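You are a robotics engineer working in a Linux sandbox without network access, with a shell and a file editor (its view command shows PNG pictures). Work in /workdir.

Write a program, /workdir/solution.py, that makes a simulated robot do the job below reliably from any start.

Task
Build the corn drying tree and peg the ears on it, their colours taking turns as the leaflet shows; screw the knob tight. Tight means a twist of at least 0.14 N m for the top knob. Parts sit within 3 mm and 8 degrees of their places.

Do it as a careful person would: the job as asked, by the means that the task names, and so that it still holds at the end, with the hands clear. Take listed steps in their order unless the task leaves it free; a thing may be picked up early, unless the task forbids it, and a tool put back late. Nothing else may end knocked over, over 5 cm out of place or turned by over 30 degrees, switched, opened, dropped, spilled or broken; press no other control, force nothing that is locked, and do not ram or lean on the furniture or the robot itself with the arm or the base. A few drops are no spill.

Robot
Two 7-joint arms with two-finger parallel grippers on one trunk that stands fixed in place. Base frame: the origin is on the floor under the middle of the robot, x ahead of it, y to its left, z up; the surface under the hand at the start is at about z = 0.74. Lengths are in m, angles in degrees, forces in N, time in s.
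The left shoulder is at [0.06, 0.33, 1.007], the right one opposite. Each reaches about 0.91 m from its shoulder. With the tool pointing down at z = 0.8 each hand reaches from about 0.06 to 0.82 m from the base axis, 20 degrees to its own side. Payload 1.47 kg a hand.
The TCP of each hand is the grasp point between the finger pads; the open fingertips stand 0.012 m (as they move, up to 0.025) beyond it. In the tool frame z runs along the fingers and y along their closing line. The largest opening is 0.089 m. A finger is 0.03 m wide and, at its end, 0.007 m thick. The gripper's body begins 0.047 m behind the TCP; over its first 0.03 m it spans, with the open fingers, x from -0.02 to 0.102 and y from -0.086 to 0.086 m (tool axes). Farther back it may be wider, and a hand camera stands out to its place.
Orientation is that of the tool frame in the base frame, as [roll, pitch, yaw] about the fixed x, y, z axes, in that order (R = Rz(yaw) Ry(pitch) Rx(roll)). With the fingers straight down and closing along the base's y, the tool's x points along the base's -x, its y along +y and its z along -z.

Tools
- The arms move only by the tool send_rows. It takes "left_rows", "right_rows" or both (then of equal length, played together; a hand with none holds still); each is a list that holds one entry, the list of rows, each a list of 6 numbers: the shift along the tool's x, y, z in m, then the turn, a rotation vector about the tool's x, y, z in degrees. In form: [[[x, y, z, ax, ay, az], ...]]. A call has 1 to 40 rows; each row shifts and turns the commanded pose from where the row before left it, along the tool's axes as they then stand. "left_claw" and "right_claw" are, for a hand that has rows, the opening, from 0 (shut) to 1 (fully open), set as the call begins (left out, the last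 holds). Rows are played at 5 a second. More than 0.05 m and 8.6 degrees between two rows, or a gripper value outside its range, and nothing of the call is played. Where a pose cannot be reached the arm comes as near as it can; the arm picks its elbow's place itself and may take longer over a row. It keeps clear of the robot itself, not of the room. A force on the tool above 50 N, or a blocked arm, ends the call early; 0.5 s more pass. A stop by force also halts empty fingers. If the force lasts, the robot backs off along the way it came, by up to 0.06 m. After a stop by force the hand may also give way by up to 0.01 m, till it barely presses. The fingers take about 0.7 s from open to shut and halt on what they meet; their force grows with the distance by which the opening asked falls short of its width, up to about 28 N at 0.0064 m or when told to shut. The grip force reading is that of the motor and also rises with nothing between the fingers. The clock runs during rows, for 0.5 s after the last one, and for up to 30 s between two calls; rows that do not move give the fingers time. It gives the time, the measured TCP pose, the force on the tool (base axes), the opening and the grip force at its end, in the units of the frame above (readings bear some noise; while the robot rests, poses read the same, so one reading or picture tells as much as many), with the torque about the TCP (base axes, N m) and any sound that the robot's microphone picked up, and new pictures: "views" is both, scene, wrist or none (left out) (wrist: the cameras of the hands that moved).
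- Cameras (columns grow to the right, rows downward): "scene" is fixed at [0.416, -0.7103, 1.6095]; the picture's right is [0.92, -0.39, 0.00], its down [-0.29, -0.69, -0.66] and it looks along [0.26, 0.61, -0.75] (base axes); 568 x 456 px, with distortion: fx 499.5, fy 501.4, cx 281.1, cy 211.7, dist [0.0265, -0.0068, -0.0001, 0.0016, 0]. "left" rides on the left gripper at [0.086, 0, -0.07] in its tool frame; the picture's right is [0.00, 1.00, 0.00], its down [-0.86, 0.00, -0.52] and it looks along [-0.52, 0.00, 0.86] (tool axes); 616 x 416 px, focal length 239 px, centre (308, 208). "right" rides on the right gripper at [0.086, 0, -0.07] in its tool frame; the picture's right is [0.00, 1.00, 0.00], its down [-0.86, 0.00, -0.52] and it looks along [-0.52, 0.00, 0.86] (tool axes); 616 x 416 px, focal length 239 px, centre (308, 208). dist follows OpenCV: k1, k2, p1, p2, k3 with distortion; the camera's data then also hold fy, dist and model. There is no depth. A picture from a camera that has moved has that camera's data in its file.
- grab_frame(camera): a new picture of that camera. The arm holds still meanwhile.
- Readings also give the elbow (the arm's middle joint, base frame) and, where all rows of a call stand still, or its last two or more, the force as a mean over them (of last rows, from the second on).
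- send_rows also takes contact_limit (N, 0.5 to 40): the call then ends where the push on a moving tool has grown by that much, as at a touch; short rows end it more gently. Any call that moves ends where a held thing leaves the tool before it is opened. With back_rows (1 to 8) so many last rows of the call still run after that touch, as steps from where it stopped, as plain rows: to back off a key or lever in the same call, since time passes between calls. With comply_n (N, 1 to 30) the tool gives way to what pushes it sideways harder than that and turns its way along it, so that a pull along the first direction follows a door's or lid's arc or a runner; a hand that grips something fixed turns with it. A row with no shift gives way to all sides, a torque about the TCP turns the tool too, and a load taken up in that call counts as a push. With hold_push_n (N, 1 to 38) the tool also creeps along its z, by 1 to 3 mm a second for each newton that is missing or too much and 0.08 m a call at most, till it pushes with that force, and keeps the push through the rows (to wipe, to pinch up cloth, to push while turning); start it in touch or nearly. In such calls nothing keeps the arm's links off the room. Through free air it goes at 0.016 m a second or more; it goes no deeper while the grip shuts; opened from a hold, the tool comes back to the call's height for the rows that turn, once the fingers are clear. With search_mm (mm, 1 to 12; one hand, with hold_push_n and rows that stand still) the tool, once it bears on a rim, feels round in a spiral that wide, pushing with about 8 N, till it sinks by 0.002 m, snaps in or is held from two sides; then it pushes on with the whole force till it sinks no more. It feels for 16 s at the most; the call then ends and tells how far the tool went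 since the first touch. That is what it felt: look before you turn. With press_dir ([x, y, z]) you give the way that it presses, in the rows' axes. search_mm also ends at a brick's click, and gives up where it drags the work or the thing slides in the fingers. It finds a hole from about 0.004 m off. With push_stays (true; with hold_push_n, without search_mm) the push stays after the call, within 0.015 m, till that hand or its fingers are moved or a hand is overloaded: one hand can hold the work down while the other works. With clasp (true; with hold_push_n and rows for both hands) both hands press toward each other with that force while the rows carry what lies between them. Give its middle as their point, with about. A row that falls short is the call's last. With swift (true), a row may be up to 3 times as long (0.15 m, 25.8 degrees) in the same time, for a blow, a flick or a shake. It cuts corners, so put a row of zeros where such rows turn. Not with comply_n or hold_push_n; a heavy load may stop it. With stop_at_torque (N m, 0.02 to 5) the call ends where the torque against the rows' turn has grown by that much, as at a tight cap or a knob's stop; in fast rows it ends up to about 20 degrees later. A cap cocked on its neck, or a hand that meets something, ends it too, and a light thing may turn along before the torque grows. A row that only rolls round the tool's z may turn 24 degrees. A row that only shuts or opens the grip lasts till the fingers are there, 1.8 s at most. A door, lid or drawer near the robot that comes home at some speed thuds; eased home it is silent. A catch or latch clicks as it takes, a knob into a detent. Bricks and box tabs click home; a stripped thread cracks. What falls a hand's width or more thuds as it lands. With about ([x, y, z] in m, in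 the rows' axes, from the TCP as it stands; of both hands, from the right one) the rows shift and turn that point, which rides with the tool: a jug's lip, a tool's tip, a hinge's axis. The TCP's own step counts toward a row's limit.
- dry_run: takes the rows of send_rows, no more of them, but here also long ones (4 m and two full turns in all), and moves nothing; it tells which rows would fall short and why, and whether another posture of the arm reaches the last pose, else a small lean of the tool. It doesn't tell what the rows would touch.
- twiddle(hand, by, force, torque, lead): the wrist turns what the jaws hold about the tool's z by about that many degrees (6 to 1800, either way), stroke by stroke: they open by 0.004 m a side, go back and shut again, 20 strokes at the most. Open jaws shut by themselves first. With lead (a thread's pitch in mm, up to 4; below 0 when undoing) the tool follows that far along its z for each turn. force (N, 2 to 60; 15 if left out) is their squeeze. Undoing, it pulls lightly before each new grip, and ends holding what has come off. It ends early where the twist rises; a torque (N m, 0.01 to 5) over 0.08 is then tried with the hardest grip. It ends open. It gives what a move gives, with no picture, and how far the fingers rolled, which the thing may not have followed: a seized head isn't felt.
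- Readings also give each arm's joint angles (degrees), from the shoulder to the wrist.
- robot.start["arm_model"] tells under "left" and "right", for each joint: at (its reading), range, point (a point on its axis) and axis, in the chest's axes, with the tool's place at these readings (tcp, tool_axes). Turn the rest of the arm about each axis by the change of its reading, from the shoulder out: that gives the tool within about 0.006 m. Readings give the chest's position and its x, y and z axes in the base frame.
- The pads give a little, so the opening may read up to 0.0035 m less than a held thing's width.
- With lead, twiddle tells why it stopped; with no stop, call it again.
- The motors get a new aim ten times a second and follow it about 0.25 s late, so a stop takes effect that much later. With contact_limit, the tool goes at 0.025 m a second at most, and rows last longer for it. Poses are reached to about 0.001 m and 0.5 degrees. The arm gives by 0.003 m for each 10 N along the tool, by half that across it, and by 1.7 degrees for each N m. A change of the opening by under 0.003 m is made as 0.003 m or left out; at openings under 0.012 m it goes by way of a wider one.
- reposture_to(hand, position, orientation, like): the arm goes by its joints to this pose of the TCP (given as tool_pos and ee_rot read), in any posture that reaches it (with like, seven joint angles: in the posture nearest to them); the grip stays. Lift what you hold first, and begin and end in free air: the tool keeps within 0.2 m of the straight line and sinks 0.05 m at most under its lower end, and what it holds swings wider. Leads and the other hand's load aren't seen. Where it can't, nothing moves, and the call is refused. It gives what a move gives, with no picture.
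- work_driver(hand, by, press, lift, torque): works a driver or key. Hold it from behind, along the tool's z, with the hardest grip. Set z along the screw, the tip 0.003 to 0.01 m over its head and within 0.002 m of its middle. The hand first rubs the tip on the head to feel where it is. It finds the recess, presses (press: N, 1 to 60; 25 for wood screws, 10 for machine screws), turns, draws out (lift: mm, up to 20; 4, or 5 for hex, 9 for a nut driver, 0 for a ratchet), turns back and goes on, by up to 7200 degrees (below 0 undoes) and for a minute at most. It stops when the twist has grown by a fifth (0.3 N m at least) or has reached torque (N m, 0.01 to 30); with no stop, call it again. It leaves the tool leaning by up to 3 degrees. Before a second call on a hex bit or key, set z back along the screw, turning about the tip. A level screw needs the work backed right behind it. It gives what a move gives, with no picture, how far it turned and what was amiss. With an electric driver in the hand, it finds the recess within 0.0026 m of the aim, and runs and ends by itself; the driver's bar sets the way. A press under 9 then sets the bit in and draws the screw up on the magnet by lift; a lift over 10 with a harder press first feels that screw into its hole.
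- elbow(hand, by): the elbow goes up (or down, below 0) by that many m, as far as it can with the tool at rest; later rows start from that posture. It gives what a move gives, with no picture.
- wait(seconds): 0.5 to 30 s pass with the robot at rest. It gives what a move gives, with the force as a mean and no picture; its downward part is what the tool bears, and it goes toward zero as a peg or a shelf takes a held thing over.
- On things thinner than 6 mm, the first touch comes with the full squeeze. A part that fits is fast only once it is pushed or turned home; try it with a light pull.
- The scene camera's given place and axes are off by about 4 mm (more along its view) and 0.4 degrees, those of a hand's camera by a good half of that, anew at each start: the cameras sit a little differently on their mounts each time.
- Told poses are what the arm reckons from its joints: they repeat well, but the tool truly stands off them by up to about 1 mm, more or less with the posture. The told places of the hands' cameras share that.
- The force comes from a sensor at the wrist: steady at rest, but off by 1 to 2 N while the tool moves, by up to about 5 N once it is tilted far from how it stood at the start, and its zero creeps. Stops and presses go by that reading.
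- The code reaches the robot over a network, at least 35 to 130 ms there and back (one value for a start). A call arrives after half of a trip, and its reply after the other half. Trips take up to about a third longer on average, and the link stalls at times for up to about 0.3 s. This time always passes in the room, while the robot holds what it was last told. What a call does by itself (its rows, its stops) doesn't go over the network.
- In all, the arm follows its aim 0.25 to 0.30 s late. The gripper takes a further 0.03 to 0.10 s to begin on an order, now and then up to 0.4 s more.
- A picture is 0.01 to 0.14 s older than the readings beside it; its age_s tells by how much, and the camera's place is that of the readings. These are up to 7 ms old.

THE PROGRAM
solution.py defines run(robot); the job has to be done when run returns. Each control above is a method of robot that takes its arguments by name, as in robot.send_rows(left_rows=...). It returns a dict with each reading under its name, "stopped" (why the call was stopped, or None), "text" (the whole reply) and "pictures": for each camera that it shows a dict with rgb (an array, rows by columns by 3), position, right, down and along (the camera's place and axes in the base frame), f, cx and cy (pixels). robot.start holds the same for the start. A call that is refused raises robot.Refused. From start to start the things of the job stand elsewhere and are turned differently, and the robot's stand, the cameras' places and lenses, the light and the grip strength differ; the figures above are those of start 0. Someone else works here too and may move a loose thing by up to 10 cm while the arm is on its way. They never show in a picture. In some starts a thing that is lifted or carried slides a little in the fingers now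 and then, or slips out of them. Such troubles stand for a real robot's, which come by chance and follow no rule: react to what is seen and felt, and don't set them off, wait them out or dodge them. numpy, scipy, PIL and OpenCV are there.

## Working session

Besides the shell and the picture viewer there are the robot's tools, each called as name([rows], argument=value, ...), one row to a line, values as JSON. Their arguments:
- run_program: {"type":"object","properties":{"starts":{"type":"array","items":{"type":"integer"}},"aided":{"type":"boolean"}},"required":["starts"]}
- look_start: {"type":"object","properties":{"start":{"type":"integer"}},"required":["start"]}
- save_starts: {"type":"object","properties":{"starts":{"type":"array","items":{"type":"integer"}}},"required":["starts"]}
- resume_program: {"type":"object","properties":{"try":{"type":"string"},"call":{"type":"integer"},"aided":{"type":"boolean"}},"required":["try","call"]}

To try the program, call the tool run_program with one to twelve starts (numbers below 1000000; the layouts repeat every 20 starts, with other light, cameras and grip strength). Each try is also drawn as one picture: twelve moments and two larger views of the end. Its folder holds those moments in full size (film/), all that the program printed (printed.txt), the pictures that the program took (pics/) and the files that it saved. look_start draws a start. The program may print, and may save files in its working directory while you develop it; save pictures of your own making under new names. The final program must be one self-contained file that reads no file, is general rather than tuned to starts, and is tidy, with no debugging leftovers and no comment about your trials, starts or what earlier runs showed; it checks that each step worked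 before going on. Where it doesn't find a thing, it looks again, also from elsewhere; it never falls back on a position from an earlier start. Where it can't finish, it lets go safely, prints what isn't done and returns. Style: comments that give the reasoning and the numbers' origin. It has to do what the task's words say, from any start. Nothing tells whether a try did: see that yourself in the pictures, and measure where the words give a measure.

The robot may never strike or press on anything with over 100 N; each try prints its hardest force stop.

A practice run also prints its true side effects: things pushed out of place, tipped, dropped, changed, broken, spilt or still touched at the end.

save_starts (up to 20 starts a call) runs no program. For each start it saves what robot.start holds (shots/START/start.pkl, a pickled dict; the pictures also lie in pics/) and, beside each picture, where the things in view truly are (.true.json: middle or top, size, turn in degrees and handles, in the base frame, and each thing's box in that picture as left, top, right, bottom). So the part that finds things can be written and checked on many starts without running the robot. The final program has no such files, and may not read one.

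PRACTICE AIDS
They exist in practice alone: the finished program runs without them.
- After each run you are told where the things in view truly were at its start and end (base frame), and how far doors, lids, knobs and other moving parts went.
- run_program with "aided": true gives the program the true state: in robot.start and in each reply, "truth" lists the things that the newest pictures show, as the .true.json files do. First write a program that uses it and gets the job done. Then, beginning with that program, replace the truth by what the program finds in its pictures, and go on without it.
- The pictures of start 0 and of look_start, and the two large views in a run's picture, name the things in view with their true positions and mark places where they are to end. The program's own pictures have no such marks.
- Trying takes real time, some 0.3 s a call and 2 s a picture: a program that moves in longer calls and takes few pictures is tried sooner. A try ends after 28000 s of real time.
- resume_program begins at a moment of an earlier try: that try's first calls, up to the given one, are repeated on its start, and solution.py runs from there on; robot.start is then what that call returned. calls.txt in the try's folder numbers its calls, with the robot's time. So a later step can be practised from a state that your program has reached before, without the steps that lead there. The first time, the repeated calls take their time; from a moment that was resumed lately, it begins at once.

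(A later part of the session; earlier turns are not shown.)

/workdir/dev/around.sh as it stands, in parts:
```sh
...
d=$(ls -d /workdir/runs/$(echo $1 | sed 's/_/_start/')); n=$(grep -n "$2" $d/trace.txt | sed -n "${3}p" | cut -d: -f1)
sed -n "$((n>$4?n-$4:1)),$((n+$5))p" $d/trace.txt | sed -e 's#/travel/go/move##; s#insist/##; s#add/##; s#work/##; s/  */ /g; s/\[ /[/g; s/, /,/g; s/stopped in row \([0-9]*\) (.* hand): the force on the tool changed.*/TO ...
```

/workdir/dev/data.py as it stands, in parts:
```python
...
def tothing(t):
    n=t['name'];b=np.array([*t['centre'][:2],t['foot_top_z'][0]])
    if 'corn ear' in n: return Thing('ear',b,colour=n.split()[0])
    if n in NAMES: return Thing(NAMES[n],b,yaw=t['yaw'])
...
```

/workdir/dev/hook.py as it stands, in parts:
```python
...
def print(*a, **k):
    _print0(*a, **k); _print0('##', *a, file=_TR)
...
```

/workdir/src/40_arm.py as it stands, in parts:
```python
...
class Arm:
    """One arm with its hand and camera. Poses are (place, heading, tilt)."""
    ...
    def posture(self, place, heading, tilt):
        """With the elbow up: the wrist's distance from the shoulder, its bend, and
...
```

View /workdir/runs/011_start74/film.png

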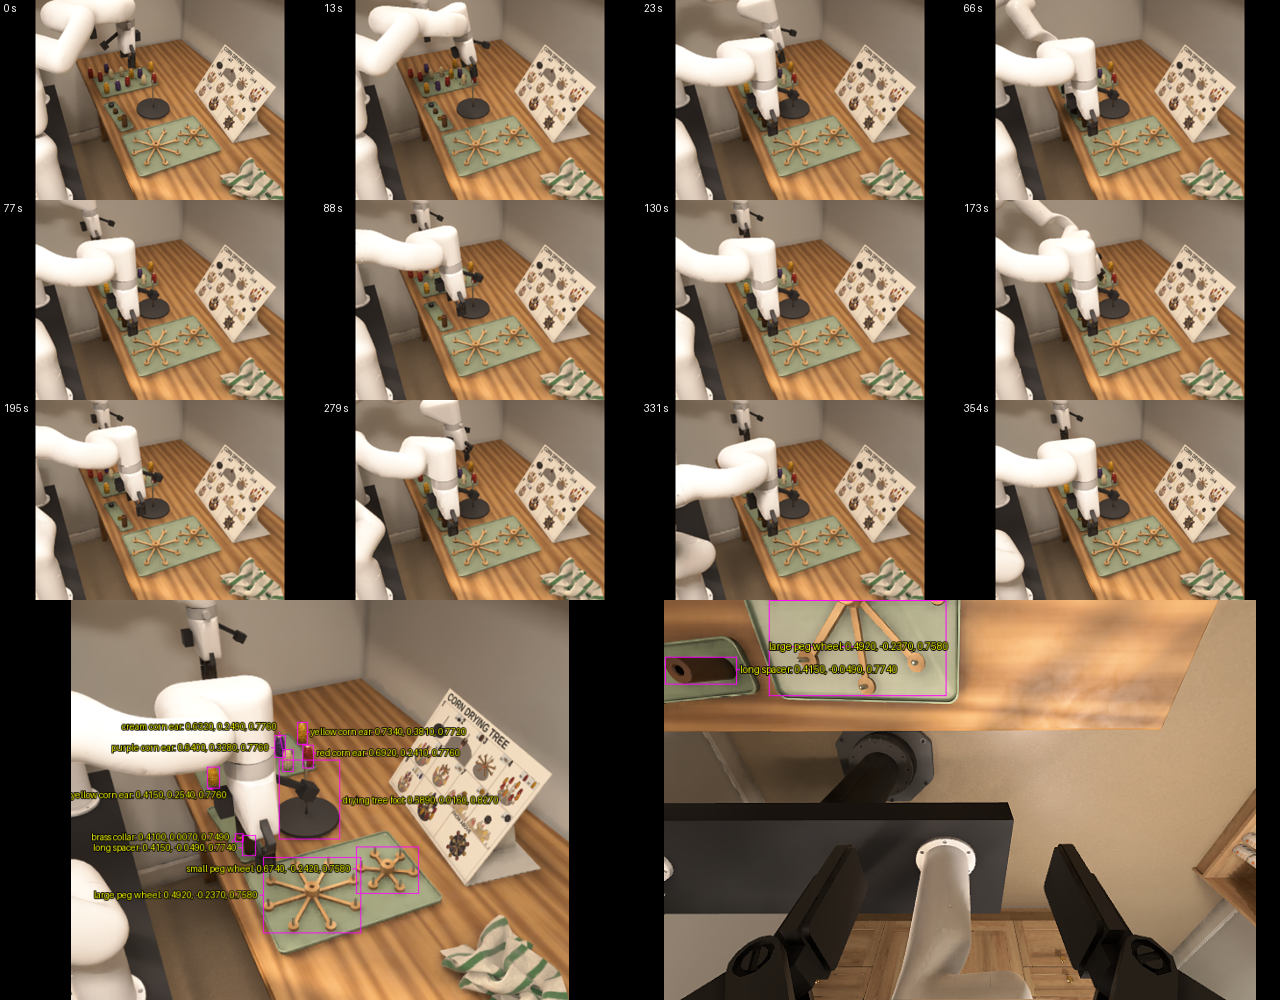

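```bash
cd /workdir; for s in 63 69 77; do echo "== $s"; grep -B1 "## Mishap: the .* \(fell short\|was stopped\|does not go\)" runs/011_start$s/trace.txt | grep "^[0-9]" | sed -e 's/  */ /g; s#/_move1/move##; s/, /,/g; s/ Tz[-0-9.]*//' | cut -c1-170; done; echo; grep -B4 "## Mishap: the short spacer slipped\|## Mishap: the right hand was" runs/011_start65/trace.txt | sed -e 's/  */ /g; s#/_move1/move##; s/, /,/g; s/ Tz[-0-9.]*//; s/ q\[[^]]*\] e\[[^]]*\]//' | cut -c1-150; python3 - <<'E'
import pickle
s=pickle.load(open('/workdir/shots/0/start.pkl','rb'))
for k in('left','right'):print(s['arm_model'][k]['range'])
E
```

```text
== 63
1036.4 l travel/go [365.4 166.7 855.1] h-160 t-91 w30.4 F[-1.5 -2. 7.4] q[26,30,45,155,-94,112,-3] e[20,22,124] PIC112 stops so far: 1,the hardest at 64 N | stopped in ro
1039.0 l travel/go [366.1 167.3 855.4] h-160 t-91 w30.4 F[ 1.4 -1.4 3.1] q[26,30,45,155,-94,112,-3] e[20,22,124] PIC114 stops so far: 2,the hardest at 71 N | stopped in r
1041.7 l travel/go [364.9 167.8 856.2] h-160 t-91 w30.4 F[1.9 1.1 5.9] q[26,29,45,156,-94,111,-3] e[20,22,124] PIC116 stops so far: 3,the hardest at 91 N | stopped in row
1044.2 l travel/go [365.9 166. 855.8] h-160 t-92 w30.4 F[ 1.5 -1.3 3.1] q[27,30,44,155,-94,112,-3] e[20,22,124] PIC118 stops so far: 4,the hardest at 91 N | stopped in ro
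1046.9 l travel/go [364.9 166.8 854.8] h-160 t-91 w30.4 F[-0.7 -1.4 2.3] q[27,30,44,155,-94,112,-3] e[20,22,124] PIC120 stops so far: 5,the hardest at 91 N | stopped in r
== 69
259.6 r set_down/put [ 419.4 -109.6 848.8] h180 t-97 w30.4 F[-1.1 0.3 0.2] q[66,28,0,154,-114,98,2] e[14,-16,124] 
276.0 r set_down/put [ 419.4 -110.1 849.3] h180 t-97 w30.4 F[-1.1 0.1 0.1] q[65,29,0,154,-114,99,3] e[14,-16,124] 
291.2 r set_down/put [ 418.8 -109.9 849.9] h180 t-99 w30.4 F[-1.2 0.2 0. ] q[67,31,-1,153,-113,101,4] e[14,-15,123] 
366.6 r travel/go [ 420.3 -315.6 856.4] h-120 t-96 w30.4 F[ 0.9 0.3 29.6] q[-10,34,-30,144,86,113,4] e[25,-39,123] PIC51 stops so far: 1,the hardest at 78 N | stopped in 
369.5 r travel/go [ 441.8 -318.3 857.1] h-130 t-96 w30.4 F[ 6.5 3.1 31.3] q[-10,32,-28,149,96,110,3] e[25,-39,123] PIC53 stops so far: 2,the hardest at 133 N | stopped in
493.2 r travel/go [ 468. -210.6 891.5] h-10 t-0 w0.0 F[ 0.1 0.5 -0.2] q[4,-3,13,134,1,49,26] e[9,-32,130] PIC71 stops so far: 2,the hardest at 133 N | stopped in row 4 (r
608.2 r travel/go [ 623.1 -320.1 914.7] h-4 t0 w0.0 F[ 0. 0.3 -0.3] q[-18,22,22,99,-9,61,11] e[21,-36,126] PIC89 heard: thud | stops so far: 2,the hardest at 133 N | stop
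1156.1 r travel/go [423.6 -44.2 852.3] h134 t-85 w30.4 F[-1.2 0. -0.4] q[6,114,83,116,160,168,-87] e[32,-25,88] PIC143 right hand out of reach,approached as far as the ar
1174.3 r travel/go [423.6 -44.2 852.3] h134 t-85 w30.4 F[-0.8 0.5 -0.8] q[6,114,83,116,160,168,-87] e[32,-25,88] PIC145 right hand out of reach,approached as far as the a
1177.4 r travel/go [423.6 -44.2 852.3] h134 t-85 w30.4 F[-1.1 0. -0.7] q[6,114,83,116,160,168,-87] e[32,-25,88] PIC147 right hand out of reach,approached as far as the ar
1180.5 r travel/go [423.6 -44.2 852.3] h134 t-85 w30.4 F[-1.1 0.1 -0.6] q[6,114,83,116,160,168,-87] e[32,-25,88] PIC149 right hand out of reach,approached as far as the a
1182.6 r rest/go [423.4 -45.1 853.2] h134 t-84 w30.4 F[-1. 0. -0.5] q[6,114,84,116,160,168,-87] e[32,-25,88] right hand out of reach,approached as far as the arm can: row
== 77
652.0 l travel/go [755.3 177.6 858.4] h-33 t-1 w30.3 F[-0.4 -0.1 -0.7] q[13,70,-2,26,2,86,-20] e[35,27,106] PIC82 left hand out of reach,approached as far as the arm can:
655.1 l travel/go [754.7 177. 858.6] h-32 t-2 w30.3 F[-0.3 0. -0.3] q[13,72,-2,21,2,88,-20] e[35,26,105] PIC84 left hand out of reach,approached as far as the arm can: ro
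657.8 l travel/go [752. 176.9 858.5] h-31 t-2 w30.3 F[-0.4 0. -0.6] q[13,70,-3,24,2,87,-19] e[35,27,106] PIC86 left hand out of reach,approached as far as the arm can: ro
666.4 l travel/go [750.4 176.2 858.7] h-30 t-2 w30.3 F[-0.8 0.8 -1. ] q[13,70,-2,25,1,87,-17] e[35,26,106] PIC88 left hand out of reach,approached as far as the arm can: 
669.1 l travel/go [748.2 176. 859.9] h-28 t-3 w30.3 F[-0.3 0.6 -0.5] q[13,70,-2,24,1,88,-16] e[35,26,106] PIC90 left hand out of reach,approached as far as the arm can: r
699.2 l set_down/put [485.1 36.3 847. ] h140 t-76 w30.3 F[ 0.1 -1. 0.4] q[22,13,9,149,170,58,1] e[16,28,128] stops so far: 1,the hardest at 50 N
714.0 l set_down/put [486.5 35.6 848.3] h140 t-78 w30.3 F[ 0. -0.9 0.7] q[21,14,10,149,170,60,0] e[17,28,128] stops so far: 1,the hardest at 50 N
727.8 l set_down/put [487.3 35.1 846.8] h140 t-78 w30.3 F[-0.1 -0.9 0.4] q[20,15,10,149,170,62,0] e[17,28,128] stops so far: 1,the hardest at 50 N

62.5 l add/put/lower/feel [641.9 -39.1 948.6] h-30 t13 w25.1 F[0.1 0. 0.1] stopped in row 6 (left hand): the force on the tool changed by as much as w
63.7 l add/put/lower/feel [642.1 -39.1 948.5] h-30 t13 w25.1 F[0.2 0.1 0.1] stopped in row 3 (left hand): the force on the tool changed by as much as 
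70.2 l insist/add/put/lower [640.4 -39.2 908.1] h-30 t13 w8.0 F[-0.8 -1.1 0.5] the left tool went since the first touch: [-0.0017,0.0,-0.0403] | heard
71.3 l add/put/lower/feel [640.4 -39.2 908.1] h-30 t13 w8.0 F[-0.2 -1.2 0.2] stopped in row 3 (left hand): the force on the tool changed by as much as
## Mishap: the short spacer slipped out of the fingers
--
 fit place_exactly washer [403.2 -14.9 744. ] d[1.1 1. 0. ] ax[0. 0.] yaw0.0 s0.77 n1
519.2 r add/pick/reach_down/feel [402.8 -15.1 769.8] h45 t0 w33.4 F[ 0.3 -0.4 0.1] 
520.3 r insist/add/pick/set_opening [403. -15.2 770.1] h45 t0 w23.6 F[ 0.4 -0.4 0.4] 
521.6 r travel/go [421.7 -17.2 854.5] h44 t0 w0.0 F[ 0.4 -0.5 0. ] PIC74 stopped in row 4 (right hand): the held thing left the tool; the commanded po
## Mishap: the right hand was stopped: stopped in row 4 (right hand): the held thing left the tool; the commanded pose is now the measured one
[[-175.0, 175.0], [-116.0, 118.0], [-175.0, 175.0], [-3.0, 181.0], [-175.0, 175.0], [-95.0, 178.0], [-175.0, 175.0]]
[[-175.0, 175.0], [-116.0, 118.0], [-175.0, 175.0], [-3.0, 181.0], [-175.0, 175.0], [-95.0, 178.0], [-175.0, 175.0]]
```

```bash
cd /workdir && cat > dev/t19.py <<'E'
import sys,glob,re,numpy as np
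for run in sys.argv[1:]:
  for d in sorted(glob.glob(f'/workdir/runs/{run}_start*')):
    out=[];name=None;first=False;k=0;L=open(d+'/trace.txt').read().split('\n')
    for i,l in enumerate(L):
        m=re.search(r'fit place_exactly (.*?) \[(.*?)\].* n1$',l)
        if m: name=m[1];z0=float(m[2].split()[2])
        m=re.match(r'([\d.]+) \w (\S+) \[(.*?)\] h.* w(\S+)',l)
        if m:
            z=float(m[3].split()[2]);t=float(m[1])
            if 'pick/set_opening' in m[2] and 'pick/set_opening' not in L[i-1]: off=z0-z;first=True;t0=t;k+=1
            if 'left the tool' in l or (i+1<len(L) and 'slipped' in L[i+1]): out.append(f'#{k} {name} OUT {t-t0:.1f}s');first=False
        m=re.search(r'fit exactly (.*?) \[(.*?)\] d.* ax\[(.*?)\]',l)
        if m and first and 'fit exactly' not in L[i+1]:
            first=False;dz=float(m[2].split()[2])-z-off;a=np.hypot(*map(float,m[3].split()))
            if abs(dz)>2.5 or a>5: out.append(f'#{k} {name} {dz:.0f}mm {a:.0f}deg')
    if out: print(run,d[-2:],'; '.join(out))
E
python3 dev/t19.py 007 008 010 011
```

```text
007 t0 #1 short spacer -2mm 6deg
007 29 #0 None OUT -812.4s
008 21 #1 short spacer -5mm 1deg; #17 purple ear -4mm 2deg
008 22 #1 short spacer -4mm 1deg
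008 24 #1 short spacer -4mm 1deg
008 25 #1 short spacer -5mm 1deg; #2 short spacer -6mm 2deg; #3 short spacer -5mm 3deg
008 26 #1 short spacer -5mm 1deg; #2 short spacer -5mm 1deg
008 30 #1 short spacer -4mm 2deg; #11 long spacer OUT 1.7s; #12 long spacer -15mm 1deg
008 31 #2 short spacer -3mm 1deg
008 37 #3 yellow ear -3mm 1deg
010 32 #9 red ear -4mm 0deg
010 33 #3 yellow ear 3mm 1deg; #13 washer -7mm 4deg
010 35 #2 large wheel OUT 2.2s; #3 large wheel 5mm 1deg
010 49 #12 small wheel -4mm 0deg
010 51 #19 cream ear -1mm 5deg
010 59 #10 red ear -3mm 3deg; #12 small wheel -7mm 0deg; #15 purple ear -3mm 0deg
011 61 #15 purple ear 5mm 3deg; #17 purple ear -3mm 1deg
011 63 #8 red ear -3mm 4deg
011 65 #1 short spacer OUT 16.0s; #1 short spacer OUT 17.1s; #17 washer OUT 1.3s; #26 cream ear -17mm 2deg
011 69 #1 short spacer -3mm 1deg; #7 yellow ear -15mm 2deg; #13 long spacer OUT 1.5s; #16 small wheel OUT 2.4s; #17 small wheel 5mm 1deg; #27 cream ear -19mm 0deg
011 74 #1 short spacer OUT 2.6s
011 77 #1 short spacer -4mm 1deg; #11 long spacer -18mm 2deg
```

```bash
cd /workdir/dev && python3 - <<'E'
from data import *
import collections
C=collections.Counter()
for f in glob.glob('/workdir/shots/*/pics/*.true.json'):
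    j=json.load(open(f))
    for t in (j['things'] if isinstance(j,dict) else j):
        if not tothing(t): C[t['name'],tuple(t['size'])]+=1
print(C)
ims=[np.array(Image.open(glob.glob(f'/workdir/shots/{n}/pics/*scene.png')[0]).convert('RGB').resize((355,285))) for n in range(20)]
Image.fromarray(np.vstack([np.hstack(ims[i:i+5]) for i in range(0,20,5)])).save('/workdir/v/a.png')
class R: Refused=KeyError
r=R();r.start=pickle.load(open('/workdir/shots/0/start.pkl','rb'));a=Arm(r,'right')
for tilt in (58,-32):
  print(tilt)
  for d in (.3,.4,.5,.6,.7):
    p=np.array([.06+d,-.33,.78]);print(d,' '.join('%d:%.2f/%d/%d'%(h,*a.posture(p,h,tilt)) for h in range(0,181,30)))
E
```

```text
Counter()
58
0.3 0:0.13/50/-180 30:0.17/53/171 60:0.24/59/165 90:0.33/69/162 120:0.40/80/164 150:0.45/88/170 180:0.47/92/180
0.4 0:0.23/45/-180 30:0.26/49/167 60:0.32/58/159 90:0.41/71/155 120:0.49/87/157 150:0.55/100/166 180:0.57/106/180
0.5 0:0.33/37/-180 30:0.35/43/161 60:0.40/56/150 90:0.49/75/146 120:0.58/97/148 150:0.65/123/157 180:0.67/132/180
0.6 0:0.43/28/-180 30:0.44/37/152 60:0.49/56/139 90:0.58/80/135 120:0.67/115/132 150:0.74/128/153 180:0.77/132/180
0.7 0:0.53/15/-180 30:0.53/31/140 60:0.57/56/126 90:0.66/93/114 120:0.77/114/131 150:0.84/128/152 180:0.87/133/180
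-32
0.3 0:0.37/63/0 30:0.35/61/12 60:0.32/55/24 90:0.27/45/34 120:0.22/32/41 150:0.21/16/36 180:0.23/6/0
0.4 0:0.47/72/0 30:0.45/69/15 60:0.41/60/29 90:0.36/47/40 120:0.31/32/47 150:0.31/15/38 180:0.33/2/0
0.5 0:0.57/84/0 30:0.55/80/18 60:0.51/68/35 90:0.45/52/48 120:0.40/34/58 150:0.39/15/49 180:0.43/5/0
0.6 0:0.67/111/0 30:0.65/108/25 60:0.61/81/42 90:0.54/59/57 120:0.49/38/70 150:0.47/16/74 180:0.53/16/0
0.7 0:0.77/110/0 30:0.75/107/25 60:0.70/98/50 90:0.64/75/69 120:0.58/46/83 150:0.54/21/103 180:0.51/3/179
```

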